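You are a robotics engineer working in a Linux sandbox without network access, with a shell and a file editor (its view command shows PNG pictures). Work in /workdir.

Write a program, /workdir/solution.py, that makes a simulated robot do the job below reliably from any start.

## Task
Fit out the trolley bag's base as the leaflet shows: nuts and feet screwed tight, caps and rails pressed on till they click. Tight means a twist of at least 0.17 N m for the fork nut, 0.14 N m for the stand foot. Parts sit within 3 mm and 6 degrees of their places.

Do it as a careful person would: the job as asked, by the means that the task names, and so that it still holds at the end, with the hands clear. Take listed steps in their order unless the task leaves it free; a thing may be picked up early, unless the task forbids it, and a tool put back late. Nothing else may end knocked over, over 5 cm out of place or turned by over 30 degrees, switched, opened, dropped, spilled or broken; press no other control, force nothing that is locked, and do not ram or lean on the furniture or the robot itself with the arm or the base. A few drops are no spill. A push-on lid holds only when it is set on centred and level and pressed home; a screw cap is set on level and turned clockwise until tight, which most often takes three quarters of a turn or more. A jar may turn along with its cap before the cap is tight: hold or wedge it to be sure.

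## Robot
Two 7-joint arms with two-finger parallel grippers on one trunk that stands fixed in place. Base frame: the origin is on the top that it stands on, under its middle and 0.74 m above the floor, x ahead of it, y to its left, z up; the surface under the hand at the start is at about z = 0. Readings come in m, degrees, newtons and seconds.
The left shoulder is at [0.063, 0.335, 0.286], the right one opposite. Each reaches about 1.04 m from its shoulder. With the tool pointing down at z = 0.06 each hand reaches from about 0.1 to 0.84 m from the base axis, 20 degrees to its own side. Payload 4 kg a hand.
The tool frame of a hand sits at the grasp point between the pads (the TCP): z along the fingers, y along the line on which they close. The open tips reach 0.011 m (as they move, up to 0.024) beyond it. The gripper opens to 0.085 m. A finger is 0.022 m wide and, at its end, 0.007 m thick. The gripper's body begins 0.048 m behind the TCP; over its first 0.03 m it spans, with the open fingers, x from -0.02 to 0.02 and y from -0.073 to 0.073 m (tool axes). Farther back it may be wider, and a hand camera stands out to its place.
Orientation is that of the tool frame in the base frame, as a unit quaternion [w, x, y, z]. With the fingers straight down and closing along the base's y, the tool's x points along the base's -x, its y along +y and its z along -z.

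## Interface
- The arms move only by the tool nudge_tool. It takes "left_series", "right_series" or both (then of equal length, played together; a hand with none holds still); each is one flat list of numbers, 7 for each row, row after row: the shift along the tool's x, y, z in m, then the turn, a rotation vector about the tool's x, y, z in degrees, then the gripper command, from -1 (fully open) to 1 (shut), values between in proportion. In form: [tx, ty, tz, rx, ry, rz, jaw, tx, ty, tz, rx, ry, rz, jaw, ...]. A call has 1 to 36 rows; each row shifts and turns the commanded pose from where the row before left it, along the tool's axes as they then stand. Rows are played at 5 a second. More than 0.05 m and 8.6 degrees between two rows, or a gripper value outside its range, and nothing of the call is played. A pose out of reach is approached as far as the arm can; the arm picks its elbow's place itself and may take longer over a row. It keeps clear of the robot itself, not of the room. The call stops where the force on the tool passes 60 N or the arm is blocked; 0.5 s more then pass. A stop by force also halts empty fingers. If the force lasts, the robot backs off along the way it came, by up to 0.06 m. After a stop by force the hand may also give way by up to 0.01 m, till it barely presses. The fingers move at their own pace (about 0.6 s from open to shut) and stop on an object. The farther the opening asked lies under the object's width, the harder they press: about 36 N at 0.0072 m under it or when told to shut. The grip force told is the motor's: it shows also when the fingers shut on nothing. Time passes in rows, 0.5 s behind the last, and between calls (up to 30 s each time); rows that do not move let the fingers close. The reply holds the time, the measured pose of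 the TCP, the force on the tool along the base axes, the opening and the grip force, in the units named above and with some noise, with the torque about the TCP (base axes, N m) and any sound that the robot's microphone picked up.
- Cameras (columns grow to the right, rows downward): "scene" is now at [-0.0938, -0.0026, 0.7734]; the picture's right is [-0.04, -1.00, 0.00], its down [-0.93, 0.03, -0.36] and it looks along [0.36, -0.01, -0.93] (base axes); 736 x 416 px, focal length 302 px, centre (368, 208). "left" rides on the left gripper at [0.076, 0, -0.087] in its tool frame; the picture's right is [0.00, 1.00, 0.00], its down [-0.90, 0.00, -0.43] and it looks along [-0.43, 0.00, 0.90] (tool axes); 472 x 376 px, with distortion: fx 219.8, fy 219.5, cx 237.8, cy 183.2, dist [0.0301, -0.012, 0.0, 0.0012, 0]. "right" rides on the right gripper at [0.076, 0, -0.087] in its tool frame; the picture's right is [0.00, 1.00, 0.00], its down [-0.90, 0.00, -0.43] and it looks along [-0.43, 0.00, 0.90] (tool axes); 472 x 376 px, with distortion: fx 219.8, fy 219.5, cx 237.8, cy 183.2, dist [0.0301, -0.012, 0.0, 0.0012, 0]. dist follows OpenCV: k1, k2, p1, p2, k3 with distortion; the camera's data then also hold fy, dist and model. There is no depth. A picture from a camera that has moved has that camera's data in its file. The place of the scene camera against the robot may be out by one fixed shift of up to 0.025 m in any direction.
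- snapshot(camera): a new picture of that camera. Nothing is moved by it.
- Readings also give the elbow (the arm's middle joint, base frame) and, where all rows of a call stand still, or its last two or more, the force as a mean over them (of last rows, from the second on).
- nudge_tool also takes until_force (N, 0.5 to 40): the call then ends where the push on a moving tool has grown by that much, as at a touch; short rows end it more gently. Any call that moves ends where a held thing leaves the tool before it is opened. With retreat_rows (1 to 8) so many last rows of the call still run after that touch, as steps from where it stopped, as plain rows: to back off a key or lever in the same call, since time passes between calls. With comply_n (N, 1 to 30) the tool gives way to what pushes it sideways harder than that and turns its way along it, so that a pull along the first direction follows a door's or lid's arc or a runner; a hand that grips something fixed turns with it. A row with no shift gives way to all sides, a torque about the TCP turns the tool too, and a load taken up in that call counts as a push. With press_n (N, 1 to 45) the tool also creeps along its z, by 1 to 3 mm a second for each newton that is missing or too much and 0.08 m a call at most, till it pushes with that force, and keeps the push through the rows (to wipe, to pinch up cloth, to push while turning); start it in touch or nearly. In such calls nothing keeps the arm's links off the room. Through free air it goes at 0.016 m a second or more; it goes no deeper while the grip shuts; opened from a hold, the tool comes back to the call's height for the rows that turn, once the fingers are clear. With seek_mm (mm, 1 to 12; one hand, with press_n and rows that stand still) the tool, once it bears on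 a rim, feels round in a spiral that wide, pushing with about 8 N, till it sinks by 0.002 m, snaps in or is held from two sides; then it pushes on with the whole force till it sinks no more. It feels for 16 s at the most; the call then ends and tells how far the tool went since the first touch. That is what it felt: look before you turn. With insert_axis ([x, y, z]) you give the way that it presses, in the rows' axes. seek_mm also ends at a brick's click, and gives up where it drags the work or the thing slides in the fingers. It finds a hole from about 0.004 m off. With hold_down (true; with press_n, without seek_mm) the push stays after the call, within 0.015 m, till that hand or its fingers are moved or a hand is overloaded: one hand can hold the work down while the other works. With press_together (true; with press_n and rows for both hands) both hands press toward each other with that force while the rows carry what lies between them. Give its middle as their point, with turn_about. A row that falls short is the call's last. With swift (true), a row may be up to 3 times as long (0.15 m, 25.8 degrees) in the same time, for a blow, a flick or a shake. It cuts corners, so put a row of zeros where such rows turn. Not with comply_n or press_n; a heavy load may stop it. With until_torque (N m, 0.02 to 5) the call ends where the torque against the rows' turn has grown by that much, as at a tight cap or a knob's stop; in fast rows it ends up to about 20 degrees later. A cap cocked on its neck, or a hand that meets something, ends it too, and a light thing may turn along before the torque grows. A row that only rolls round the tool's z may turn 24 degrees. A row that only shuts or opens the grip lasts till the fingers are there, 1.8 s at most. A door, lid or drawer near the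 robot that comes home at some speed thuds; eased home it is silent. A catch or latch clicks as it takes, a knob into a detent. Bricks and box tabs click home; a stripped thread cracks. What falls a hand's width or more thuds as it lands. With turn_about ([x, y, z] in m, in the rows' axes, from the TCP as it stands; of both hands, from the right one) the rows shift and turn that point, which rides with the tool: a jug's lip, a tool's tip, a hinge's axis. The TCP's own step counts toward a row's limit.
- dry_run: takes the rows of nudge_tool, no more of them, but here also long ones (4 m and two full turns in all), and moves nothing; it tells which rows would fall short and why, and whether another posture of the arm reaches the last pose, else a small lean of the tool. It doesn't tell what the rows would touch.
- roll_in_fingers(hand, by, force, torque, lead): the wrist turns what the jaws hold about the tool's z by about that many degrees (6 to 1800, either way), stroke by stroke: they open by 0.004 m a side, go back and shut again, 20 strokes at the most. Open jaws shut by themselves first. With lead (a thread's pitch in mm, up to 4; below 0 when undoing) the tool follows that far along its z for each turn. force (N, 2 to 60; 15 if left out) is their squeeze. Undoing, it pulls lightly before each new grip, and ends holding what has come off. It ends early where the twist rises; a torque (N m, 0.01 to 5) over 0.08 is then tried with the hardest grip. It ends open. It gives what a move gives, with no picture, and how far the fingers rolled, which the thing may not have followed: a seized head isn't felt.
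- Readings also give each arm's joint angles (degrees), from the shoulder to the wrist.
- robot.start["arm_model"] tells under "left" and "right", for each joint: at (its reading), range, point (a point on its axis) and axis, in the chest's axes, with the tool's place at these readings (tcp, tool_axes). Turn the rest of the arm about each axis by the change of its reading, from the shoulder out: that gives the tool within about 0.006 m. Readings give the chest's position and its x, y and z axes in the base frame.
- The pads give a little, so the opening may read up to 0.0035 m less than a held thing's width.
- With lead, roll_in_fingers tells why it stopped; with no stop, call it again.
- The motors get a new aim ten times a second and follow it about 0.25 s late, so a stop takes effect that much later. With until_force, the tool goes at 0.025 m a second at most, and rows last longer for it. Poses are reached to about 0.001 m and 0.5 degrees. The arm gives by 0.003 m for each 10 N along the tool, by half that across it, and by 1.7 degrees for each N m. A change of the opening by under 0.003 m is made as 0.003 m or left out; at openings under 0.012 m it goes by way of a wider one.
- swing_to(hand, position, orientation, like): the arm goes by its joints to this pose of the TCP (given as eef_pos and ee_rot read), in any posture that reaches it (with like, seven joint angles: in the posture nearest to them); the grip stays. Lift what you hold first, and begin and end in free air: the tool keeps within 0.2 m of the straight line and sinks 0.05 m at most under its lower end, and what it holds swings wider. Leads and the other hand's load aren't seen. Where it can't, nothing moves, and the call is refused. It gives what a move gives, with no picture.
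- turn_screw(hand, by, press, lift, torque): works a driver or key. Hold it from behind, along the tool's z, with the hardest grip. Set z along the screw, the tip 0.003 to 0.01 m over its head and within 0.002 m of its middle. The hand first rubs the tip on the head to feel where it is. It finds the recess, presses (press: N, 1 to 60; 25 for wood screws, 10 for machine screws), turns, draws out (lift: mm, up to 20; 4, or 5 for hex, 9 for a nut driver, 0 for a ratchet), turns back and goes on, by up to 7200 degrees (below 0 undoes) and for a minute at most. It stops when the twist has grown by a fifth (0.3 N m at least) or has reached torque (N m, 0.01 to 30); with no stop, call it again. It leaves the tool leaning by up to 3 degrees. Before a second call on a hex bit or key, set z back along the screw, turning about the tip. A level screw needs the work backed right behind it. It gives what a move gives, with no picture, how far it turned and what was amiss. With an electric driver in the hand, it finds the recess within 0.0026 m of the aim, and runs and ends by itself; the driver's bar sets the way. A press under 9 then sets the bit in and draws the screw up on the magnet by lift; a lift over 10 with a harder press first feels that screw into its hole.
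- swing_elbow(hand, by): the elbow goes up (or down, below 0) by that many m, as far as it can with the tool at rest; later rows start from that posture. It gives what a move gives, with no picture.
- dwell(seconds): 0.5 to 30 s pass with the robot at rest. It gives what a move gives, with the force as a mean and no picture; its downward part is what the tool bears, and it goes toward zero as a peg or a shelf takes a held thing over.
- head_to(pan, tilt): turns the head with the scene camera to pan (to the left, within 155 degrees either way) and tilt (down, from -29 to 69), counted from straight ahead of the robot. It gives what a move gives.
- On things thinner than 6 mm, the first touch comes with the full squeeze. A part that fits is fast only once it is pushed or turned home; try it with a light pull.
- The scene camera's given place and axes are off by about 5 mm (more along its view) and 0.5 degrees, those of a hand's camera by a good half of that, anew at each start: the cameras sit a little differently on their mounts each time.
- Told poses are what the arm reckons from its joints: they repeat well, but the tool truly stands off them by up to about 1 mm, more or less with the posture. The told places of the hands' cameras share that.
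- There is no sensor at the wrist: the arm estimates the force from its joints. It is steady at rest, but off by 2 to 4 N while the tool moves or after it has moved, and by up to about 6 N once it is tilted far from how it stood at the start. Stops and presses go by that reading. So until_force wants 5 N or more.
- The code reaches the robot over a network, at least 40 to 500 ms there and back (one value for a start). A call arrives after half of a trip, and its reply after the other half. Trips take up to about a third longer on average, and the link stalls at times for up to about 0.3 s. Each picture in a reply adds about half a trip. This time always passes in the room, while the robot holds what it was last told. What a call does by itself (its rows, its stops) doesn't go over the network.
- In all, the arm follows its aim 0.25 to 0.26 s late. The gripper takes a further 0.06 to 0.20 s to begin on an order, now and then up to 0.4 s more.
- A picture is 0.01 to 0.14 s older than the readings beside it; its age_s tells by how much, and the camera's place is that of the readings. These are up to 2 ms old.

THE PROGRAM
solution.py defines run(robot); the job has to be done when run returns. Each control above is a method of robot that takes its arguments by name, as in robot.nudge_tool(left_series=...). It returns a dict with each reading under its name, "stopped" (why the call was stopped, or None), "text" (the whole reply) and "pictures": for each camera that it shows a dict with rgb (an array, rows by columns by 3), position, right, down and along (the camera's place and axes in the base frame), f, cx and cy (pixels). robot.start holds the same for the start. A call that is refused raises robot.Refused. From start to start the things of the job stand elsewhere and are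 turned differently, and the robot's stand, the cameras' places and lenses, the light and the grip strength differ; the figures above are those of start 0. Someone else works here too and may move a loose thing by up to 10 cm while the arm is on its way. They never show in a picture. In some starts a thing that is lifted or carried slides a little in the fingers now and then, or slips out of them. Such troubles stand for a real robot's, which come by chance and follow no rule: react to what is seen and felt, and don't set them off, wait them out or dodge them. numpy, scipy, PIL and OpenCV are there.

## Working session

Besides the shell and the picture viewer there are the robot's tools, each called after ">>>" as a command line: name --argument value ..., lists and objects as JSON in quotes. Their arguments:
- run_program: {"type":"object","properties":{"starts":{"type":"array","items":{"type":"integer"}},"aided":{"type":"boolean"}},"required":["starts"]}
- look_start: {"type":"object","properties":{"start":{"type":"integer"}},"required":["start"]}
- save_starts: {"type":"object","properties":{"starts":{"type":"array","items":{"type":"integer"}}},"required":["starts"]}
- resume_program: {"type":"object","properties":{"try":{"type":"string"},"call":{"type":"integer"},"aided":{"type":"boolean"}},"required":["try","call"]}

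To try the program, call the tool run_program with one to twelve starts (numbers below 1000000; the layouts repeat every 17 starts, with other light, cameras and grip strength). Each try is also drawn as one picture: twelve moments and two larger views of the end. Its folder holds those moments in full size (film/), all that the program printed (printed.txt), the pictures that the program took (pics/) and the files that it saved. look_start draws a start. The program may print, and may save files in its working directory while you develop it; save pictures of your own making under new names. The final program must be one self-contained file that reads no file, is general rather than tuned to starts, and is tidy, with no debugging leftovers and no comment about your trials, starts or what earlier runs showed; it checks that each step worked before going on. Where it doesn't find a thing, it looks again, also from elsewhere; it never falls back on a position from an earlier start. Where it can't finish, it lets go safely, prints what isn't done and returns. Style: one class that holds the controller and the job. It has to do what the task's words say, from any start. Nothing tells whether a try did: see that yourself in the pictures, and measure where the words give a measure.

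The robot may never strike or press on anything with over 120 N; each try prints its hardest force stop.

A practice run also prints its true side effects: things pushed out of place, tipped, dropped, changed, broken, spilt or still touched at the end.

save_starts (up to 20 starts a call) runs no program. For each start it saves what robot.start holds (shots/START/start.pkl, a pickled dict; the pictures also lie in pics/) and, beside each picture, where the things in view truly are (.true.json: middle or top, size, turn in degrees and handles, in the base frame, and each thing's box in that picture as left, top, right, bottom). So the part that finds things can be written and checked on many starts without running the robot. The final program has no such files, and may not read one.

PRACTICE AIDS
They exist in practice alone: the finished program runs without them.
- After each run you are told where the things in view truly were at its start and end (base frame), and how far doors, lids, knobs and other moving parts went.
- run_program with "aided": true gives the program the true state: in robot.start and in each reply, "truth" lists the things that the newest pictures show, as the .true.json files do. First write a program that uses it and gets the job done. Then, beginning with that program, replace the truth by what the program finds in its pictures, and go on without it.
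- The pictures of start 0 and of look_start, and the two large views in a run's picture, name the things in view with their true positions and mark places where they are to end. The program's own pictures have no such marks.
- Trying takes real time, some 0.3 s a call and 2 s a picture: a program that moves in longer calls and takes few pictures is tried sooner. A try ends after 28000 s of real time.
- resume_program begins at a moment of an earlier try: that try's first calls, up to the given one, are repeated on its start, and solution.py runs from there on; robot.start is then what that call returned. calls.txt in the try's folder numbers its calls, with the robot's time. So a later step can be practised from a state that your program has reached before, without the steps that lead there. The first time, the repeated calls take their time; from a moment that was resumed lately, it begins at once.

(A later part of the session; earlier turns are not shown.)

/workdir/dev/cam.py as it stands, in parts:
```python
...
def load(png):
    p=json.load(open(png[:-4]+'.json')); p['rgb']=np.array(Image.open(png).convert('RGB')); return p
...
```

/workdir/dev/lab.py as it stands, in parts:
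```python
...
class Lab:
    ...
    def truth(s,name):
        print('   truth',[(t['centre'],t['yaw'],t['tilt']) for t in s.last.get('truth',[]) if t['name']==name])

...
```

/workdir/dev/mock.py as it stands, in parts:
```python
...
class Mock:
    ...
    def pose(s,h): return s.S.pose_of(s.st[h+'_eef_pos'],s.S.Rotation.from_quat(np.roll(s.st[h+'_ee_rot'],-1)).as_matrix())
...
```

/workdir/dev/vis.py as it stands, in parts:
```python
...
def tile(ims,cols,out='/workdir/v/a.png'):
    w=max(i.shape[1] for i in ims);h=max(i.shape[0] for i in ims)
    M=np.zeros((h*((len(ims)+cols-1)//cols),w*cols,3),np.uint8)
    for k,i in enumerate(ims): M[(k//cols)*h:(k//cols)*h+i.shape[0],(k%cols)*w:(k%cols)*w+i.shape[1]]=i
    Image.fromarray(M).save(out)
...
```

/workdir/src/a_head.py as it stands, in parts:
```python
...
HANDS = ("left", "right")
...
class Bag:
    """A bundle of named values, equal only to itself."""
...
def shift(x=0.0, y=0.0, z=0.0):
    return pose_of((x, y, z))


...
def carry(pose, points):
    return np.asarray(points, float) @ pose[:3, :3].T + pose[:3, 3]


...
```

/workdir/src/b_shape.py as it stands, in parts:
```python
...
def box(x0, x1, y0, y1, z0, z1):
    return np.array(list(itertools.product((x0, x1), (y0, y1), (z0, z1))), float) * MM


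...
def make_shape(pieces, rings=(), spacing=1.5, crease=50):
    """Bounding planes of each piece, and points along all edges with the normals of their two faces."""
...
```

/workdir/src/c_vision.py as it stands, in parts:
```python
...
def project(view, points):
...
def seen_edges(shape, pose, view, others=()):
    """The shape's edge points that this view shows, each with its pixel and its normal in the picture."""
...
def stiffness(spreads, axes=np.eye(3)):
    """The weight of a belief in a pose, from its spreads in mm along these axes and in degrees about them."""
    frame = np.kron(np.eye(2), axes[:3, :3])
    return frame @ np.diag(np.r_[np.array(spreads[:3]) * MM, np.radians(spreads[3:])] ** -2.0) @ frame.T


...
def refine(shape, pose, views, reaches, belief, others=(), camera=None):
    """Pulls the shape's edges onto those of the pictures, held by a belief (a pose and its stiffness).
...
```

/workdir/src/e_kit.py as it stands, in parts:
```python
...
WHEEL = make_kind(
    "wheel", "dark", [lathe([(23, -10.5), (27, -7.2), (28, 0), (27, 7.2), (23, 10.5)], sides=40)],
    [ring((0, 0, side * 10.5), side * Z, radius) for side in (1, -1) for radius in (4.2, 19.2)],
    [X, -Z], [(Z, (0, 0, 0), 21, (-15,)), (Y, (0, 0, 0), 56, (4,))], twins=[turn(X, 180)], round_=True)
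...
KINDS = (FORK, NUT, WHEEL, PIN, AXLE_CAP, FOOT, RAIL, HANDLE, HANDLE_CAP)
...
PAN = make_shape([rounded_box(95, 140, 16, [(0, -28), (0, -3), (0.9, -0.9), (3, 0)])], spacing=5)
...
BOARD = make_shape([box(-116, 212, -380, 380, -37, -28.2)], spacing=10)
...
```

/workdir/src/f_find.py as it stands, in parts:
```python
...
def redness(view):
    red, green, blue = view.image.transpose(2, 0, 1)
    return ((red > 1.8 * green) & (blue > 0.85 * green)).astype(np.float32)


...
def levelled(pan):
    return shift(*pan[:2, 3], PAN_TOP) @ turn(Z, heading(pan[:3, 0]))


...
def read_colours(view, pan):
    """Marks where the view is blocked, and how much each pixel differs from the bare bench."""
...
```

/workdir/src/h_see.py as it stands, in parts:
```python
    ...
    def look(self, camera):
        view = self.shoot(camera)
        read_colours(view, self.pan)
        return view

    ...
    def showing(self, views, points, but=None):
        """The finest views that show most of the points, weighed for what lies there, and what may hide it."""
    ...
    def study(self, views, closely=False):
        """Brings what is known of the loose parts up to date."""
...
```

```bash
            weigh(view, things)
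        return views, others

    def recognise(self, views, place, reach, kinds=KINDS):
        """Adds the part that lies near the place, if there is one."""
        views, others = self.showing(views, place + 0.01 * np.array([0 * X, X, -X, Y, -Y]))
        kinds = [kind for kind in kinds if any(slot.kind is kind and not slot.filled for slot in self.slots)]
        fits = [fit for fit in identify(views, place, self.pan, others, kinds, reach) if plausible(fit)] if views and kinds else []
        if fits:
            part = max(fits, key=lambda fit: fit.score * (1 if self.lacking(fit.kind) > 0 else 0.85))
            part.grain, part.visited = pixel_size(views[0], place), False
            self.parts.append(part)

    def recheck(self, part, views, closely):
        """Sees whether the part still lies as known, and learns more of it from finer views."""
        middle = carry(part.pose, part.kind.shape.middle)
        shown, others = self.showing(views, carry(part.pose, part.kind.skin[::3]), part)
        if not shown:
            return
        grain = pixel_size(shown[0], middle)
        if not closely or grain > 0.7 * part.grain:
            fit = examine(part.kind, part.pose, shown, self.pan, others, part.rest, slack=0.005)
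            if plausible(fit) and fit.share > min(0.55, part.share - 0.15) and grain < 1.2 * part.grain:
                vars(part).update(vars(fit))
                return
            if grain >= 1.2 * part.grain and fit.cover > 0:
                return
        self.parts.remove(part)
        self.recognise(views, middle, 0.016)

    def study(self, views, closely=False):
        """Brings what is known of the loose parts up to date."""
        for part in list(self.parts):
            self.recheck(part, views, closely)
        for kind, pose in CRADLES:
            place = carry(self.pan @ pose, kind.shape.middle)
            if self.lacking(kind) > 0 and all(np.linalg.norm(carry(part.pose, part.kind.shape.middle) - place) > 0.02
                                              for part in self.parts):
                self.recognise(views, place, 0.004, [kind])
        tried = []
        for view in views:
            while True:
                weigh(view, self.things())
                places = [place for place in blobs(view, self.pan) if all(np.linalg.norm(place - old) > 0.015 for old in tried)]
                if not places:
                    break
                tried.append(places[0])
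                self.recognise(views, places[0], 0.036)
        cells = self.cells()
        for view in views:
            seen = visible(view, cells, [(PAN, self.pan)] + self.things())
            missed = ramp(np.linalg.norm(cells - view.pose[:3, 3], axis=1) / view.focal[0], 0.8 * MM, 4.5 * MM).clip(0.05)
            self.unseen *= np.where(seen, missed, 1).reshape(self.unseen.shape)

    def cells(self):
        cells = carry(self.pan, CELLS.reshape(-1, 3))
        return np.c_[cells[:, :2], ground_under(self.pan, cells) + 0.01]

    def suspect(self, place):
        """Notes that a part may now lie anywhere, most likely near the place."""
        distance = np.linalg.norm((self.cells() - place)[:, :2], axis=1).reshape(self.unseen.shape)
        self.unseen += 0.2 + 3 / (1 + (distance / 0.1) ** 2)

    def search(self, kind):
        """Looks about till all the parts of the kind are known, first at doubtful parts, then at unseen places."""
        for turn_number in range(14):
            if self.lacking(kind) <= 0:
                return
            if turn_number % 5 == 0:
                self.study([self.look("scene")])
                continue
            cells = self.cells()
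            likely = np.clip(1 - np.linalg.norm(np.maximum(np.abs(CELLS - (-0.03, 0, 0)) - (0.24, 0.46, 0), 0), axis=2) / 0.2, 0.1, 1)
            chances = cv2.GaussianBlur(self.unseen * likely, (0, 0), 2).ravel()
            leads = [(chances.max(), cells[chances.argmax()], None)]
            leads += [(2 if self.lacking(part.kind) < 0 else 0.1 * (part.grain > MM), carry(part.pose, part.kind.shape.middle), part)
                      for part in self.parts if not part.visited]
            _, place, part = max(leads, key=lambda lead: lead[0])
            if part:
                part.visited = True
            else:
                self.unseen *= np.where(np.linalg.norm(cells - place, axis=1) < 0.06, 0.4, 1).reshape(self.unseen.shape)
            view = self.look_at(HANDS, place, 0.2 if part else 0.26, [
                (abs(pitch) / 12, yaw, pitch) for yaw in range(0, 360, 30) for pitch in (-35, -15, 0, 20)])
            if view:
                self.study([view], closely=True)

EOF
cat > src/i_plan.py <<'EOF'
    # ------------------------------------------------------------ planning grasps

    def jaw_room(self, tool, width, obstacles, own):
        """How wide the fingers may stand on their way to the pose, as (cost, opening), or None."""
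        if not self.hand_has_room(tool, width, obstacles, 0.5 * MM):
            return None
        for cost, margin, gap in ((0, 16, 5), (0.7, 12, 3.5), (1.5, 8, 2.2), (3, 6, 1.2)):
            opening = min(OPEN, width + margin * MM)
            if all(self.hand_has_room(moved(tool, Z * lift * MM), opening, obstacles + own, (lift + 0.4) * MM, APPROACH)
                   for lift in (gap, 0)):
                return cost, opening
        return None

    def access(self, hand, options, width, obstacles, own=(), start=None, further=lambda tool: [], load=None):
        """The easiest of the options, (cost, tool pose), at which the hand can come in and grip that width.

        The arm must also get to the `further` poses from there, and a load must have room around it.
        """
        ranked = [(cost + reach[0], cost, tool) for cost, tool in options for reach in self.ranked_postures(hand, tool, start)[:1]]
        best = None
        for least, cost, tool in sorted(ranked, key=lambda entry: entry[0]):
            if best and least >= best.cost:
                break
            if load is not None and not self.has_room(carry(moved(tool, Z * 0.012), load), obstacles, 0.011):
                continue
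            jaws = self.jaw_room(tool, width, obstacles, list(own))
            reach = jaws and self.posture(hand, tool, jaws[1], start)
            if not reach:
                continue
            back = tool @ shift(z=-APPROACH)
            onward = [moved(tool, Z * 0.1), back, moved(back, Z * max(0, TRAVEL_HEIGHT + 0.03 - back[2, 3])), *further(tool)]
            if all(self.posture(hand, pose, jaws[1], reach[1], 95) for pose in onward):
                cost += jaws[0] + reach[0] + 4 * (not self.in_sight(hand, reach[1], tool[:3, 3]))
                if not best or cost < best.cost:
                    best = Bag(cost=cost, hand=hand, tool=tool, opening=jaws[1], joints=reach[1])
        return best

    def picking(self, part, hand, grasp, near=None):
        """The easiest way to take the part with this grasp, or one near a given pose."""
        tools = part.pose @ part.kind.twins @ grasp.pose
        options = [(grasp.cost + lean / 12, tool) for lean, tool in zip(lean_of(tools), tools) if lean <= MAX_LEAN
                   and (near is None or (np.array(apart(tool, near)) < (0.025, 25)).all())]
        return options and self.access(hand, options, grasp.width, self.obstacles(part), [(part.kind.shape, part.pose)],
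                                       self.joints(hand))

    def placing(self, slot, hand, grasp, start=None, lean_limit=1):
        """The easiest way to bring a part so grasped into the slot."""
        def further(tool):
            rolls = (-65, -30, 30, 65) if slot.kind in TIGHT else ()
            return [self.before(slot, tool)] + [tool @ turn(Z, roll) for roll in rolls]

        tools = self.pan @ slot.pose @ slot.kind.twins @ grasp.pose
        inward = (slot.kind is AXLE_CAP) * (tools[:, :3, 0] @ self.way(slot) < 0)
        options = [(lean / 5 + 6 * hidden, tool) for lean, hidden, tool in zip(lean_of(tools), inward, tools)
                   if lean <= lean_limit + 30 * (slot.kind is WHEEL)]
        return options and self.access(hand, options, grasp.width, self.obstacles(slot), start=start, further=further)

    def way(self, slot):
        return self.pan[:3, :3] @ slot.way

    def before(self, slot, tool):
        return moved(tool, -slot.free * self.way(slot))

    def stands(self, kind, grasp, rest):
        """(cost, tool pose) for setting the part down on that rest at the origin, upright or tipped within reason."""
        along = grasp.pose[:3, 2]
        rest = max(kind.twins[:, :3, :3] @ rest, key=lambda down: down @ along)
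        full = angle_between(rest, along)
        for lean in sorted({min(full, limit) for limit in (37, 45, 52, MAX_LEAN)}):
            tipped = full - lean
            if tipped > 45 or (tipped > 0 and tipped > righting_angle(kind, rest, along)):
                continue
            pose = aligning(turn(np.cross(rest, along), tipped)[:3, :3] @ rest if tipped else rest, -Z)
            pose[:3, 3] = -carry(pose, kind.shape.middle)
            part_low = carry(pose, kind.shape.corners)[:, 2].min()
            hand_low = min(carry(pose @ grasp.pose, hand_model(round(grasp.width / MM) + wider).fingers)[:, 2].min() for wider in (0, 6))
            drop = max(0, part_low - hand_low + 0.7 * MM)
            if drop < 4 * MM:
                yield lean / 12 + tipped / 6 + drop / MM, moved(pose @ grasp.pose, Z * (drop - part_low))

    def staging(self, kind, hand, grasp, rest, but=None, start=None):
        """The easiest way to set a part so grasped down on that rest, where both hands can get at it."""
        options = []
        for (cost, stand), place in itertools.product(self.stands(kind, grasp, rest), carry(self.pan, SPARE_PLACES)):
            one_sided = sum(not 0.23 < np.linalg.norm((place - arm.shoulder)[:2]) < 0.68 for arm in self.arms.values())
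            place = pose_of((*place[:2], ground_under(self.pan, [place])[0]), self.pan[:3, :3])
            options += [(cost + 6 * one_sided, place @ turn(Z, yaw) @ stand) for yaw in range(0, 360, 30)]
        return options and self.access(hand, options, grasp.width, self.obstacles(but), start=start,
                                       load=carry(inverse(grasp.pose), kind.skin))

    def plan_direct(self, slot, part, hand):
        plans = []
        for grasp in part.kind.grasps:
            if (all(grasp.cost + 3 < plan.cost for plan in plans) and (place := self.placing(slot, hand, grasp))
                    and (pick := self.picking(part, hand, grasp))):
                plans.append(Bag(cost=pick.cost + place.cost, part=part, grasp=grasp, pick=pick, rest=None))
        return plans

    def plan_staged(self, part, hand, rest):
        ranked = []
        for grasp in part.kind.grasps:
            lean = lean_of(part.pose @ part.kind.twins @ grasp.pose).min()
            if lean <= MAX_LEAN:
                ranked += [(grasp.cost + lean / 12 + cost, grasp) for cost, _ in sorted(
                    self.stands(part.kind, grasp, rest), key=lambda stand: stand[0])[:1]]
        plans = []
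        for _, grasp in sorted(ranked, key=lambda entry: entry[0]):
            if len(plans) < 2 and (pick := self.picking(part, hand, grasp)) and (
                    stage := self.staging(part.kind, hand, grasp, rest, part)):
                plans.append(Bag(cost=pick.cost + stage.cost, part=part, grasp=grasp, pick=pick, rest=rest))
        return plans

    def plan(self, slot):
        """How to take a part for the slot: straight there if possible, else to set it down more handily first."""
        kind = slot.kind
        pairs = list(itertools.product([part for part in self.parts if part.kind is kind], HANDS))
        plans = [plan for part, hand in pairs for plan in self.plan_direct(slot, part, hand)]
        for rest in kind.rests:
            plans = plans or [plan for part, hand in pairs for plan in self.plan_staged(part, hand, rest)]
        if not plans:
            raise Stuck(f"no {kind.name} can be taken" if pairs else f"no {kind.name} is to be found")
        return min(plans, key=lambda plan: plan.cost + 2 * (other_hand(plan.pick.hand) not in self.parked)
                   + 4 * plan.part.failures)

EOF
cat > src/j_fit.py <<'EOF'
    # ------------------------------------------------------------ taking and setting down

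    def take(self, plan):
        """Looks closely at the part and grips it; returns False if it doesn't lie as planned."""
        hand, kind, grasp = plan.pick.hand, plan.part.kind, plan.grasp
        near, wide = plan.pick.tool @ shift(z=-APPROACH), max(0.05, plan.pick.opening)
        self.lift(hand)
        self.grip(hand, wide if self.hand_has_room(near, wide, self.obstacles(), 0.005) else plan.pick.opening)
        views = [self.overlook(hand, near @ shift(z=-APPROACH), plan.pick.joints)]
        self.study(views)
        if plan.part not in self.parts or not self.hand_has_room(near, self.jaws[hand], self.obstacles(), MM):
            return False
        self.descend(hand, near)
        self.study(views + [self.look(hand)], closely=True)
        picks = [(pick, part) for part in self.parts if part.kind is kind
                 and (pick := self.picking(part, hand, grasp, plan.pick.tool))]
        if not picks:
            return False
        pick, part = picks[0]
        part.failures += 1
        self.slide(hand, pick.tool @ shift(z=-APPROACH), opening=pick.opening)
        if self.reach_in(hand, pick.tool):
            missed = (inverse(self.tool(hand)) @ pick.tool)[:3, 3] * (1, 0, 1)
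            self.grip(hand, 0)
            if -0.0045 < self.width(hand) - grasp.width < 0.003:
                self.parts.remove(part)
                self.held = Bag(kind=kind, hand=hand, width=grasp.width, in_hand=pose_of(missed) @ inverse(grasp.pose))
                self.lift(hand)
                return True
        part.grain = np.inf
        self.let_go(hand, pick.opening)
        return False

    def reach_in(self, hand, tool):
        """Feels its way to the pose; returns whether it got there."""
        if any(self.feel(hand, tool) < 1.5 * MM for _ in range(2)):
            self.settle(hand, tool)
            return True
        return False

    def let_go(self, hand, opening):
        self.held = None
        self.grip(hand, opening)
        self.slide(hand, self.tool(hand) @ shift(z=-APPROACH), 0.015)

    def grasp_held(self):
        return Bag(pose=inverse(self.held.in_hand), width=self.held.width)

    def set_down(self, rests):
        """Sets the held part down in a free place, on the first of the rests that allows it."""
        held, hand = self.held, self.held.hand
        self.lift(hand)
        for rest in rests:
            stage = self.staging(held.kind, hand, self.grasp_held(), rest, start=self.joints(hand))
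            if stage:
                self.travel(hand, self.raised(hand, stage.tool), stage.joints)
                held.in_hand = self.sight_held([self.look(hand)])
                self.slide(hand, moved(stage.tool, Z * 0.025), 0.018)
                any(self.feel(hand, stage.tool) < 2 * MM for _ in range(2))
                break
        else:
            stage = Bag(opening=min(OPEN, held.width + 0.012))
            self.feel(hand, moved(self.tool(hand), -Z * carry(self.tool(hand), self.outline(hand))[:, 2].min()))
        pose = settled(held.kind, rest, self.tool(hand) @ held.in_hand, self.pan)
        self.let_go(hand, stage.opening)
        self.parts.append(Bag(kind=held.kind, pose=pose, rest=rest, share=1, grain=np.inf, visited=False, failures=0))
        self.suspect(pose[:3, 3])

    # ------------------------------------------------------------ fitting

    def aim(self, slot, views):
        """The tool's pose that puts the held part into the slot, as these views show both."""
        held = self.held
        in_hand, pan = self.sight_held(views), self.sight_pan(slot, views)
        tools = pan @ slot.pose @ held.kind.twins @ inverse(in_hand)
        return min(tools, key=lambda tool: apart(tool, self.tool(held.hand))[1])

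    def gauge_height(self, slot, hand, tool):
        """Feels at which height the held axle cap lies level with the pin, by touching it down on the pan."""
        probe = moved(tool, -self.way(slot) * 0.06 - Z * 0.026)
        self.descend(hand, moved(probe, Z * 0.008))
        self.feel(hand, moved(probe, -Z * 0.005), 0.002)
        height = self.tool(hand)[2, 3] + 0.0254
        self.slide(hand, moved(probe, Z * 0.03))
        return height

    def mount(self, slot):
        """Brings the held part into the slot and makes it fast."""
        hand, way = self.held.hand, self.way(slot)
        place = self.placing(slot, hand, self.grasp_held(), self.joints(hand), lean_limit=3)
        if not place:
            raise Stuck(f"the {slot.kind.name} can't be brought to its place as it is held")
        views = [self.overlook(hand, self.before(slot, place.tool), place.joints)]
        goal, height = self.aim(slot, views), None
        if slot.kind is AXLE_CAP:
            height = self.gauge_height(slot, hand, goal)
            self.slide(hand, moved(self.before(slot, goal), -way * 0.003))
        else:
            self.descend(hand, moved(self.before(slot, goal), -way * 0.003))
        for _ in range(4):
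            views[1:] = [self.look(hand)]
            goal = self.aim(slot, views)
            self.log("aim", goal[:3, 3], height)  #D
            goal[2, 3] = height or goal[2, 3]
            goal = moved(goal, RETRIES[slot.misses % len(RETRIES)] @ [np.cross(goal[:3, 1], way), goal[:3, 1]])
            self.settle(hand, self.before(slot, goal))
            if self.drive_home(slot, hand, goal, views):
                return self.finish(slot, hand, place.opening)
            slot.misses += 1
            self.slide(hand, self.before(slot, goal), 0.01)
            if not all(host.done for host in slot.hosts):
                break
        raise Stuck(f"the {slot.kind.name} doesn't go into its place")

    def drive_home(self, slot, hand, goal, views):
        """Pushes the held part in along its way; returns whether it has caught on."""
        clicks, beyond = self.clicks, 0.002 * -slot.way[2]
        short = self.feel(hand, moved(goal, self.way(slot) * beyond), 0.003) - beyond
        self.log("short", short)  #D
        if short > slot.caught:
            return False
        if slot.kind in (RAIL, HANDLE_CAP):
            for force in (14, 26):
                self.play(hand, [[0] * 7] * 5, press_n=force)
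            return self.clicks > clicks
        if slot.kind is AXLE_CAP:
            pin = slot.hosts[0]
            pushed_out = self.standoff(pin, self.sight_pan(pin, views), [self.look(hand)])
            self.log("pushed", pushed_out)  #D
            pin.done = pushed_out is None or pushed_out < 0.006
            return pin.done
        return True

    def screw(self, slot, hand):
        """Turns the part till it is tight; returns whether it got so."""
        self.held = None
        for _ in range(5):
            reply = self.call("roll_in_fingers", hand=hand, by=1080, force=15, torque=TIGHT[slot.kind], lead=1.0)
            if reply["stopped"]:
                return "twist" in reply["stopped"]
        return False

    def come_to(self, slot, accesses):
        """Takes the best of the accesses to a mounted part, as far as a close look; returns it with the pan's pose and the views."""
        accesses = [access for access in accesses if access]
        if not accesses:
            raise Stuck(f"no hand gets at the {slot.kind.name}")
        access = min(accesses, key=lambda access: access.cost + 3 * (other_hand(access.hand) not in self.parked))
        hand, on_pan = access.hand, inverse(self.pan) @ access.tool
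        self.lift(hand)
        self.grip(hand, access.opening)
        views = [self.overlook(hand, access.tool @ shift(z=-2 * APPROACH), access.joints)]
        self.descend(hand, self.sight_pan(slot, views) @ on_pan @ shift(z=-APPROACH))
        views.append(self.look(hand))
        pan = self.sight_pan(slot, views)
        access.tool = pan @ on_pan
        return access, pan, views

    def squeeze(self, slot):
        """Snaps the axle cap on by pinching it against the pin's head; returns the hand and whether it clicked."""
        axle = self.pan @ shift(0.062, slot.side * 0.106, 0.035)
        options = [(abs(pitch) / 8, axle @ pointing_down(yaw, pitch) @ shift(z=-0.01)) for yaw in (0, 180) for pitch in (0, 20, -20)]
        access, _, _ = self.come_to(slot, [self.access(hand, options, 0.078, self.obstacles(), start=self.joints(hand))
                                           for hand in HANDS])
        clicks = self.clicks
        self.settle(access.hand, access.tool @ shift(z=-APPROACH))
        if self.reach_in(access.hand, access.tool):
            for opening in (0.072, 0.061, 0.055):
                if self.clicks == clicks:
                    self.grip(access.hand, opening)
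        self.let_go(access.hand, OPEN)
        return access.hand, self.clicks > clicks

    def finish(self, slot, hand, opening):
        """Makes the part fast where it needs more than a push, lets go and sees that it sits in its place."""
        slot.filled = True
        fast = self.screw(slot, hand) if slot.kind in TIGHT else True
        self.let_go(hand, opening)
        if slot.kind is AXLE_CAP:
            hand, fast = self.squeeze(slot)
        self.confirm(slot, hand, fast)

    def confirm(self, slot, hand, fast):
        views = [self.look(hand)]
        gap = self.standoff(slot, self.sight_pan(slot, views), views)
        self.log("confirm", gap, fast)  #D
        slot.done = fast and gap is not None and gap < 2.5 * MM
        if gap is None:
            slot.filled = False
            self.suspect(self.tool(hand)[:3, 3])
            self.study(views)

    def refit(self, slot):
        """Takes hold of a part that is in its slot but not home, and drives it home."""
        if slot.kind is AXLE_CAP:
            return self.confirm(slot, *self.squeeze(slot))
        grasps = [grasp for grasp in slot.kind.grasps if grasp.cost == 0]
        access, pan, views = self.come_to(slot, [self.placing(slot, hand, grasp, self.joints(hand))
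                                                 for hand in HANDS for grasp in grasps])
        hand, gap = access.hand, self.standoff(slot, pan, views)
        if gap is None:
            return self.confirm(slot, hand, False)
        tool = moved(access.tool, -self.way(slot) * gap)
        self.settle(hand, tool @ shift(z=-APPROACH))
        if self.reach_in(hand, tool):
            self.grip(hand, 0)
            if self.drive_home(slot, hand, access.tool, views) or gap < MM:
                return self.finish(slot, hand, access.opening)
        self.let_go(hand, access.opening)

    # ------------------------------------------------------------ the job

    def attempt(self, slot):
        if slot.filled:
            return self.refit(slot)
        self.search(slot.kind)
        plan = self.plan(slot)
        if self.take(plan):
            self.mount(slot) if plan.rest is None else self.set_down([plan.rest])

    def make_safe(self):
        """Sets down what is held and draws the hands back from the work."""
        with contextlib.suppress(Stuck):
            if self.held:
                self.set_down(self.held.kind.rests)
        for hand in HANDS:
            with contextlib.suppress(Stuck):
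                if not self.held and self.tool(hand)[2, 3] < TRAVEL_HEIGHT:
                    self.let_go(hand, min(OPEN, self.width(hand) + 0.008))

    def next_slot(self):
        return next((slot for slot in self.slots if not slot.done and slot.tries < 12 and all(host.done for host in slot.hosts)), None)

    def run(self):
        troubles = {}
        try:
            self.survey()
            while slot := self.next_slot():
                slot.tries += 1
                try:
                    self.attempt(slot)
                except Stuck as trouble:
                    self.log("trouble", trouble)  #D
                    troubles[slot] = trouble
                    self.make_safe()
        except Stuck as trouble:
            print("Stopped:", trouble)
        for hand in HANDS:
            with contextlib.suppress(Stuck):
                self.park(hand)
        for slot in self.slots:
            if not slot.done:
                side = "" if slot.kind.count == 1 else " on the left" if slot.side > 0 else " on the right"
                print(f"Not done: the {slot.kind.name}{side}; {troubles.get(slot, 'it is not fast in its place')}.")
        if all(slot.done for slot in self.slots):
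            print("All parts are fitted.")

EOF
cat > src/z_run.py <<'EOF'

def run(robot):
    Fitter(robot).run()
EOF
sed -i 's/part.grain, part.visited = pixel_size(views\[0\], place), False/part.grain, part.visited, part.failures = pixel_size(views[0], place), False, 0/' src/h_see.py
cat > mk.sh <<'EOF'
#!/bin/sh
# mk.sh [eN]: the program alone, or with the debugging layer and an experiment behind it
if [ -z "$1" ]; then cat src/[a-z]_*.py | grep -v '#D$' > solution.py; else cat src/[a-y]_*.py dev/armconst.py dev/dbg.py dev/$1.py > solution.py; fi
EOF
./mk.sh && python3 -c "import time; t=time.time(); import solution; print(time.time()-t)"; python3 - <<'EOF'
import pickle
s=pickle.load(open('/workdir/shots/0/start.pkl','rb')); print([k for k in s]); print(s['text'][-600:]); print({k:type(v) for k,v in s['pictures']['left'].items()})
EOF
cat runs/014_start2/pics/0*_left.json | head -c 900; ls runs/014_start2/pics | head -20
```

```text
1.5652103424072266
['stopped', 'text', 'time_s', 'left_eef_pos', 'left_ee_rot', 'left_force', 'left_wrist_torque', 'left_gripper_width', 'left_gripper_force', 'left_joint angles', 'left_elbow', 'right_eef_pos', 'right_ee_rot', 'right_force', 'right_wrist_torque', 'right_gripper_width', 'right_gripper_force', 'right_joint angles', 'right_elbow', 'chest position', 'chest axes', 'head pan, tilt', 'pictures', 'arm_model']
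, 0.0, 0.0]
left_gripper_width: 0.0851
left_gripper_force: 0.1
left_joint angles: [28.5, 41.6, -15.2, 50.9, 10.0, 88.6, 139.9]
left_elbow: [0.3069, 0.2029, 0.6021]
right_eef_pos: [0.4029, -0.4112, 0.3268]
right_ee_rot: [0.0, 0.0, 1.0, 0.0]
right_force: [0.0, 0.0, 0.0]
right_wrist_torque: [0.0, 0.0, 0.0]
right_gripper_width: 0.0851
right_gripper_force: 0.1
right_joint angles: [53.2, 22.6, 93.4, 98.0, -22.7, 84.0, -137.0]
right_elbow: [0.1701, -0.2032, 0.672]
chest position: [0.0003, -0.0, 0.2857]
chest axes: [[1.0, 0.0004, 0.0], [-0.0004, 1.0, 0.0], [0.0, 0.0, 1.0]]
head pan, tilt: [-2.1, 68.8]
{'position': <class 'numpy.ndarray'>, 'right': <class 'numpy.ndarray'>, 'down': <class 'numpy.ndarray'>, 'along': <class 'numpy.ndarray'>, 'f': <class 'float'>, 'cx': <class 'float'>, 'cy': <class 'float'>, 'fy': <class 'float'>, 'dist': <class 'numpy.ndarray'>, 'model': <class 'str'>, 'age_s': <class 'float'>, 'rgb': <class 'numpy.ndarray'>}
{"position": [0.3805, -0.0599, 0.4497], "right": [0.0001, 1.0, 0.0017], "down": [0.9025, -0.0009, 0.4305], "along": [0.4305, 0.0015, -0.9025], "f": 219.8, "cx": 237.8, "cy": 183.2, "fy": 219.5, "dist": [0.0301, -0.012, 0.0, 0.0012, 0], "model": "radial", "age_s": 0.054}{"position": [0.307, -0.0377, 0.2739], "right": [0.8708, -0.4916, 0.004], "down": [-0.4452, -0.7853, 0.4302], "along": [-0.2084, -0.3764, -0.9027], "f": 219.8, "cx": 237.8, "cy": 183.2, "fy": 219.5, "dist": [0.0301, -0.012, 0.0, 0.0012, 0], "model": "radial", "age_s": 0.023}{"position": [0.2669, -0.0501, 0.2543], "right": [-0.4944, -0.8692, -0.0022], "down": [-0.8549, 0.4857, 0.182], "along": [-0.1571, 0.0918, -0.9833], "f": 219.8, "cx": 237.8, "cy": 183.2, "fy": 219.5, "dist": [0.0301, -0.012, 0.0, 0.0012, 0], "model": "radial", "age_s": 0.043}{"position": [0.2587, -0.1264, 0.2649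], "right": [-0.8726, 0.4883, 0.0017], "do000_left.json
000_left.png
000_right.json
000_right.png
000_scene.json
000_scene.png
005_scene.json
005_scene.png
008_left.json
008_left.png
010_left.json
010_left.png
013_left.json
013_left.png
015_left.json
015_left.png
018_left.json
018_left.png
021_left.json
021_left.png
```

```bash
cd /workdir && cat > dev/v1.py <<'EOF'
exec(open('/workdir/dev/vis.py').read())
import time
cv2.setNumThreads(1)
STARTS=[2,3,4,5,6,8,10,11,12,13,15,16]
NAME={k.name:k for k in KINDS}; NAME['trolley wheel']=WHEEL
cal=pickle.load(open('/workdir/v/cal.pkl','rb'))
class Off(Fitter):
    def log(s,*a): pass
    def call(s,control,**a):
        p=s.next; s.state.update(p['readings']); return {'pictures':{a['camera']:p}}
def offline(st):
    f=Off(Bag(start=pickle.load(open(f'/workdir/shots/{st}/start.pkl','rb')))); f.st=st
    f.pan=levelled((cal[st,'left'][0]+cal[st,'right'][0])/2)
    for h in HANDS: f.mounts[h]=cal[st,h][1]
    return f
def has(s,n): return os.path.exists(f'/workdir/runs/014_start{s}/snap_{n}.pkl')
def hand_of(p): return min(HANDS,key=lambda h:np.linalg.norm(np.array(p['readings'][h+'_eef_pos'])-p['position']))
def getview(f,n):
    p=f.next=pickle.load(open(f'/workdir/runs/014_start{f.st}/snap_{n}.pkl','rb'))
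    v=f.look('scene' if n=='scene' else hand_of(p)); v.rgb=p['rgb']
    if n=='scene':
        v.matter=redness(v); fx=(f.pan,stiffness([.01]*6)); c=stiffness([15,15,15,.5,.5,.5])
        refine(PAN,f.pan,[v],(16,8,4,2),fx,camera=c); v.matter=None
        refine(make_shape(PAN.pieces+BOARD.pieces,spacing=5),f.pan,[v],(4,2,2),fx,camera=c); read_colours(v,f.pan)
    return v
def mview(v):
    a=(255*(v.rgb/255)**.7); a[v.blind>0]=a[v.blind>0]*.5+(0,0,90); m=(v.matter*(v.blind==0))[...,None]*.6
    return (a*(1-m)+m*(255,0,255)).astype(np.uint8)
def parts_of(s):
    out=[]
    for l in open(f'/workdir/runs/014_start{s}/printed.txt'):
        if l.startswith('part '):
            a,r=l[5:].split('['); k,name=a.strip().split(' ',1); c,r=r.split(']'); out.append((int(k),name,np.array(eval(c)),int(r.split()[0]),r.split()[1]))
    return out
def truth_of(s): return [t for t in pickle.load(open(f'/workdir/runs/014_start{s}/truth.pkl','rb')) if t['name'] in NAME]
def crop(v,c,r=0.045,size=170,f=None):
    q=project(v,c)[0]; h=r*v.focal[0]/np.linalg.norm(v.pose[:3,3]-c)
    M=np.array([[size/2/h,0,size/2-q[0]*size/2/h],[0,size/2/h,size/2-q[1]*size/2/h]])
    return cv2.warpAffine((255*(v.image/255)**.7).astype(np.uint8) if f is None else f,M,(size,size),flags=cv2.INTER_CUBIC),M
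def mid(p): return carry(p.pose,p.kind.shape.middle)
def desc(p): return f"{p.kind.name}{(mid(p)*1000).round().astype(int)}z{p.pose[2,2]:.2f} s{p.score:.0f} c{p.cover/p.area:.2f} e{p.share:.2f} g{p.grain*1000:.1f}"
def compare(f,T,tol=0.008):
    left=list(f.parts); out=[]
    for t in T:
        m=[p for p in left if p.kind is NAME[t['name']] and np.linalg.norm(mid(p)-t['centre'])<tol]
        if m: left.remove(m[0])
        else: out.append(f"MISS {t['name']} {t['centre']} T{t['tilt']}")
    return out+['EXTRA '+desc(p) for p in left]
EOF
cat > dev/s1.py <<'EOF'
exec(open('/workdir/dev/v1.py').read())
for s in map(int,sys.argv[1:]):
    f=offline(s); t=time.time()
    V=[getview(f,f'{h}_{n}') for h in HANDS for n in('cal0','cal1','cal2','sur0','sur1') if has(s,f'{h}_{n}')]+[getview(f,'scene')]
    t1=time.time(); f.study(V); T=truth_of(s)
    print(s,len(f.parts),len(T),f'{t1-t:.1f} {time.time()-t1:.1f}s','minscore',desc(min(f.parts,key=lambda p:p.score)))
    for l in compare(f,T): print('    ',l)
    pickle.dump([(p.kind.name,p.pose,p.rest) for p in f.parts],open(f'/workdir/v/survey{s}.pkl','wb'))
EOF
export OMP_NUM_THREADS=1 OPENBLAS_NUM_THREADS=1; python3 dev/s1.py 2 3 4 5 6 8 > v/o1.txt 2>&1 & python3 dev/s1.py 10 11 12 13 15 16 > v/o2.txt 2>&1; wait; cat v/o1.txt v/o2.txt
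```

```text
2 20 16 1.6 17.1s minscore axle pin[  60 -558    8]z-0.00 s99 c0.86 e0.65 g3.3
     EXTRA axle pin[261 -85  43]z-0.09 s698 c0.46 e0.38 g0.9
     EXTRA axle pin[   7 -312    6]z-0.09 s236 c0.75 e0.51 g1.6
     EXTRA handle cap[ 109 -403    5]z1.00 s349 c0.61 e0.63 g1.9
     EXTRA axle pin[  60 -558    8]z-0.00 s99 c0.86 e0.65 g3.3
3 18 17 2.0 21.5s minscore axle cap[267 530  26]z0.01 s517 c0.68 e0.69 g1.5
     EXTRA axle pin[261 214  43]z-0.09 s749 c0.44 e0.43 g0.9
4 20 17 1.4 20.2s minscore axle pin[ -2 323   6]z-0.09 s153 c0.48 e0.68 g1.8
     EXTRA axle pin[210 165  43]z-0.08 s671 c0.42 e0.39 g0.9
     EXTRA axle pin[-16 336  32]z1.00 s166 c0.40 e0.35 g2.1
     EXTRA axle pin[ -2 323   6]z-0.09 s153 c0.48 e0.68 g1.8
5 20 16 1.5 20.0s minscore axle pin[ 59 605   8]z-0.00 s77 c0.68 e0.81 g3.8
     EXTRA handle cap[ 181 -327   16]z1.00 s560 c0.69 e0.65 g1.7
     EXTRA axle pin[260  13  45]z0.00 s646 c0.37 e0.40 g0.9
     EXTRA fork nut[ 48 551  12]z-0.00 s149 c0.87 e0.91 g3.8
     EXTRA axle pin[ 59 605   8]z-0.00 s77 c0.68 e0.81 g3.8
6 23 16 1.4 27.6s minscore axle pin[   9 -321   31]z1.00 s26 c0.32 e0.52 g1.8
     EXTRA axle pin[259  15  44]z-0.00 s648 c0.38 e0.41 g0.9
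     EXTRA axle pin[  3 315  32]z1.00 s102 c0.31 e0.48 g1.8
     EXTRA handle cap[ 200 -399    7]z1.00 s533 c0.73 e0.67 g1.7
     EXTRA stand foot[  21 -314   31]z1.00 s195 c0.52 e0.61 g1.8
     EXTRA axle pin[   9 -321   31]z1.00 s26 c0.32 e0.52 g1.8
     EXTRA axle pin[ 50 568   6]z-0.09 s136 c0.89 e0.50 g3.1
     EXTRA axle pin[  41 -548    6]z-0.09 s104 c0.66 e0.44 g3.1
8 21 17 1.9 20.8s minscore skid rail[129 365   7]z-0.12 s123 c0.44 e0.43 g1.4
     EXTRA axle pin[262 114  36]z-0.12 s423 c0.38 e0.38 g0.9
     EXTRA grab handle[103 369   5]z-0.02 s444 c0.83 e0.73 g1.5
     EXTRA skid rail[129 365   7]z-0.12 s123 c0.44 e0.43 g1.4
     EXTRA axle pin[  11 -319   32]z1.00 s170 c0.63 e0.56 g2.1
10 25 16 1.8 23.3s minscore axle cap[ 269 -288   17]z0.00 s71 c0.25 e0.43 g1.5
     MISS axle cap [0.267, -0.29, 0.026] T90
     EXTRA axle cap[ 269 -288   17]z0.00 s71 c0.25 e0.43 g1.5
     EXTRA handle cap[  60 -247    6]z1.00 s604 c0.67 e0.66 g1.5
     EXTRA fork nut[450 177  21]z0.66 s226 c0.39 e0.57 g1.5
     EXTRA axle pin[259 395  16]z-0.01 s222 c0.36 e0.47 g1.6
     EXTRA axle pin[562 313   6]z-0.09 s163 c0.90 e0.79 g2.4
     EXTRA axle pin[260  15  45]z0.00 s699 c0.39 e0.42 g0.9
     EXTRA axle pin[  -1 -331    8]z0.00 s231 c0.91 e0.42 g1.8
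     EXTRA axle pin[ 52 552   6]z-0.09 s146 c0.69 e0.56 g3.0
     EXTRA axle pin[630 333   6]z-0.09 s89 c0.88 e0.84 g3.5
     EXTRA axle pin[ 69 598   6]z-0.10 s78 c1.00 e0.86 g3.2
11 23 16 2.0 21.4s minscore axle pin[   4 -341   32]z1.00 s39 c0.80 e0.38 g2.1
     MISS stand foot [-0.001, 0.425, 0.031] T0
     EXTRA handle cap[ 177 -283   16]z1.00 s717 c0.66 e0.75 g1.6
     EXTRA axle pin[210  77  45]z0.00 s749 c0.41 e0.41 g0.9
     EXTRA wheel fork[  6 347  15]z-0.78 s258 c0.35 e0.85 g1.9
     EXTRA fork nut[ 352 -341   12]z0.03 s225 c0.61 e0.32 g1.6
     EXTRA stand foot[  24 -316   31]z1.00 s147 c0.43 e0.56 g2.0
     EXTRA axle pin[   4 -341   32]z1.00 s39 c0.80 e0.38 g2.1
     EXTRA fork nut[ -1 430  12]z0.66 s67 c0.33 e0.48 g2.6
     EXTRA wheel fork[  72 -559   24]z1.00 s128 c0.28 e0.78 g2.8
12 22 17 2.0 33.3s minscore fork nut[ 321 -329   12]z0.66 s65 c0.43 e0.31 g1.6
     MISS wheel fork [0.329, -0.342, 0.029] T18
     MISS fork nut [0.017, 0.41, 0.008] T0
     MISS skid rail [0.458, 0.449, 0.017] T11
     EXTRA skid rail[468 466   9]z1.00 s365 c0.27 e0.66 g1.6
     EXTRA axle pin[210  65  39]z-0.08 s748 c0.49 e0.47 g0.9
     EXTRA stand foot[ 353 -340   19]z-0.18 s618 c0.33 e0.39 g1.6
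     EXTRA fork nut[ 480 -206   11]z0.77 s137 c0.87 e0.62 g2.5
     EXTRA axle pin[ 576 -235    6]z-0.10 s81 c0.88 e0.79 g2.8
     EXTRA fork nut[ 289 -337   23]z-0.22 s157 c0.33 e0.51 g1.5
     EXTRA fork nut[ 321 -329   12]z0.66 s65 c0.43 e0.31 g1.6
     EXTRA axle pin[   7 -327   31]z1.00 s177 c0.70 e0.51 g2.0
13 21 16 1.5 21.2s minscore axle pin[   4 -319   32]z1.00 s28 c0.95 e0.46 g1.7
     EXTRA axle pin[260 -74  38]z0.16 s843 c0.45 e0.52 g0.9
     EXTRA stand foot[  24 -332   16]z-0.04 s324 c0.56 e0.84 g1.6
     EXTRA handle cap[ 136 -430    6]z1.00 s575 c0.70 e0.71 g1.7
     EXTRA axle pin[   4 -319   32]z1.00 s28 c0.95 e0.46 g1.7
     EXTRA fork nut[  64 -565   12]z0.00 s64 c0.70 e0.86 g2.2
15 21 17 1.9 17.9s minscore axle pin[   3 -330   32]z1.00 s34 c0.51 e0.41 g2.0
     EXTRA axle pin[210  63  41]z0.28 s872 c0.42 e0.55 g1.0
     EXTRA wheel fork[405 270  32]z-1.00 s1181 c0.39 e0.32 g1.5
     EXTRA stand foot[  23 -315   31]z1.00 s181 c0.57 e0.60 g2.0
     EXTRA axle pin[   3 -330   32]z1.00 s34 c0.51 e0.41 g2.0
16 21 17 1.6 18.5s minscore fork nut[ 60 535  12]z0.00 s62 c0.89 e0.78 g2.1
     MISS fork nut [0.172, 0.459, 0.012] T53
     EXTRA axle pin[211  64  43]z0.30 s978 c0.47 e0.52 g0.9
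     EXTRA fork nut[175 456  21]z0.04 s177 c0.39 e0.57 g1.7
     EXTRA axle pin[  4 315  32]z1.00 s148 c0.47 e0.45 g1.7
     EXTRA axle pin[   7 -322   31]z1.00 s172 c0.69 e0.44 g1.9
     EXTRA fork nut[ 60 535  12]z0.00 s62 c0.89 e0.78 g2.1
```

```bash
cd /workdir && cat > dev/s2.py <<'EOF'
exec(open('/workdir/dev/v1.py').read())
ims=[]
for s,pl in ((10,[(.26,.015,.04),(0,-.331,.008),(.052,.552,.006),(.562,.313,.006),(.45,.177,.021),(.259,.395,.016)]),(12,[(.33,-.342,.02),(.48,-.206,.011),(.576,-.235,.006),(.468,.466,.01),(.007,-.327,.02),(.017,.41,.008)]),(15,[(.405,.27,.03)]),(11,[(.006,.347,.015),(.072,-.559,.02)]),(16,[(.172,.459,.012)])):
    f=offline(s)
    V=[getview(f,f'{h}_{n}') for h in HANDS for n in('cal0','cal1','cal2','sur0','sur1') if has(s,f'{h}_{n}')]+[getview(f,'scene')]
    for p in pl:
        p=np.array(p); W,_=f.showing(V,p+0.01*np.array([0*X,X,-X,Y,-Y]))
        v=(W or V[-1:])[0]; ims+=[crop(v,p,0.07,190)[0],crop(v,p,0.07,190,mview(v))[0]]
tile(ims,8)
EOF
python3 dev/s2.py
```

```text
(no output)
```

View /workdir/v/a.png

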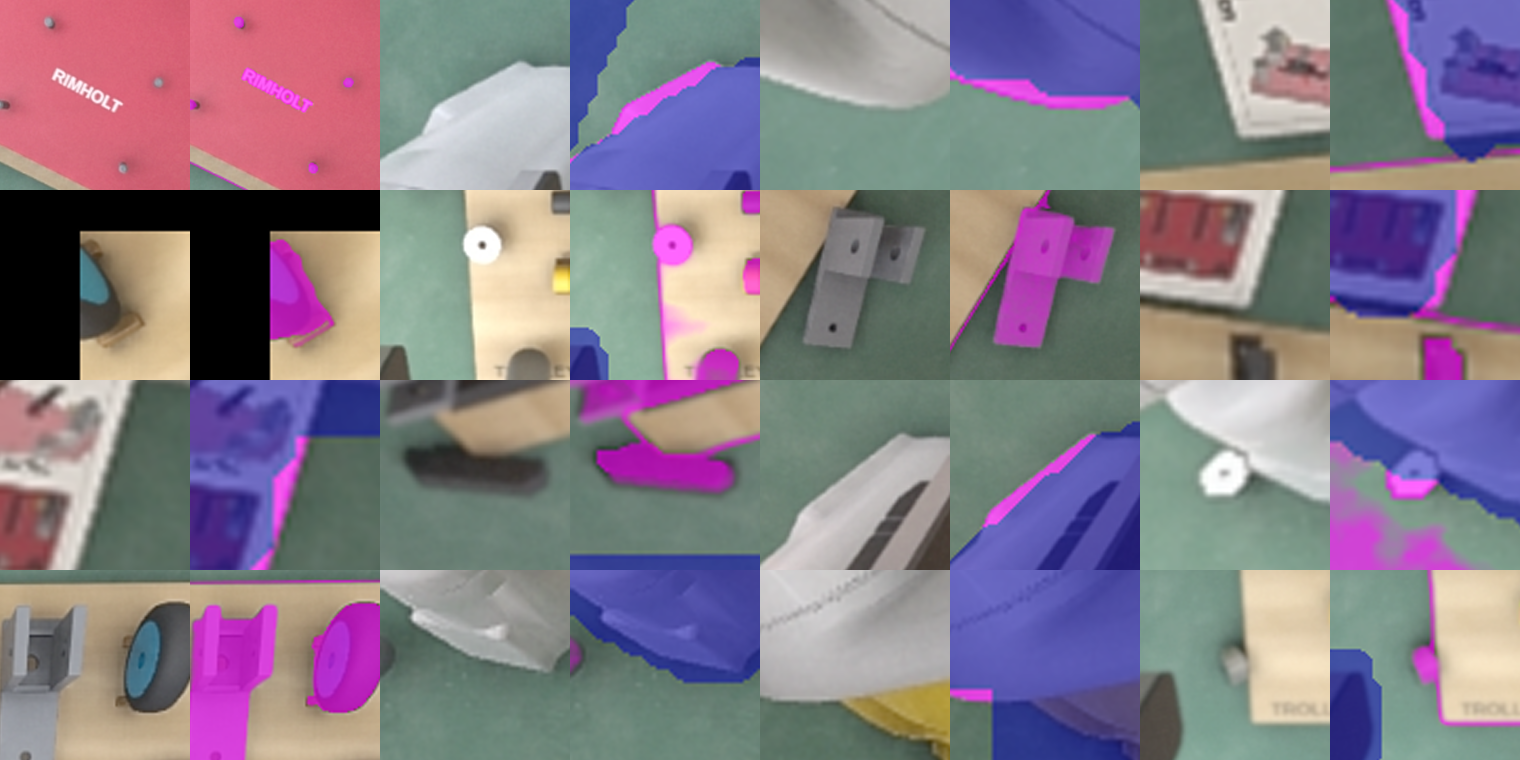

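```bash
cd /workdir && cat > dev/s2.py <<'EOF'
exec(open('/workdir/dev/v1.py').read())
ims=[]
CR=make_shape([box(137,149,150,180,-28,-20),box(181,193,150,180,-28,-20)]); LT=make_shape([box(-35,-25,-27,27,0,.1)])
for s in (10,12,15):
    f=offline(s)
    for k,name,c,tilt,h in parts_of(s):
        if name=='trolley wheel':
            for ab in 'ab':
                v=getview(f,f'part{k}_{ab}'); sg=np.sign(c[1]-f.pan[1,3]); po=f.pan@shift(0,0 if sg>0 else -0.33)
                im,M=crop(v,c-Z*.015,0.05,380)
                for q in seen_edges(CR,po,v).pixels@M[:,:2].T+M[:,2]: cv2.circle(im,tuple(q.round().astype(int)),0,(0,255,0),-1)
                ims.append(im)
for n in ('left_cal0','right_cal1'):
    v=getview(f,n); im,M=crop(v,carry(f.pan,(-.03,0,0)),0.05,380)
    for q in seen_edges(LT,f.pan,v).pixels@M[:,:2].T+M[:,2]: cv2.circle(im,tuple(q.round().astype(int)),0,(0,255,0),-1)
    ims.append(im)
tile(ims,4)
EOF
python3 dev/s2.py
```

```text
(no output)
```

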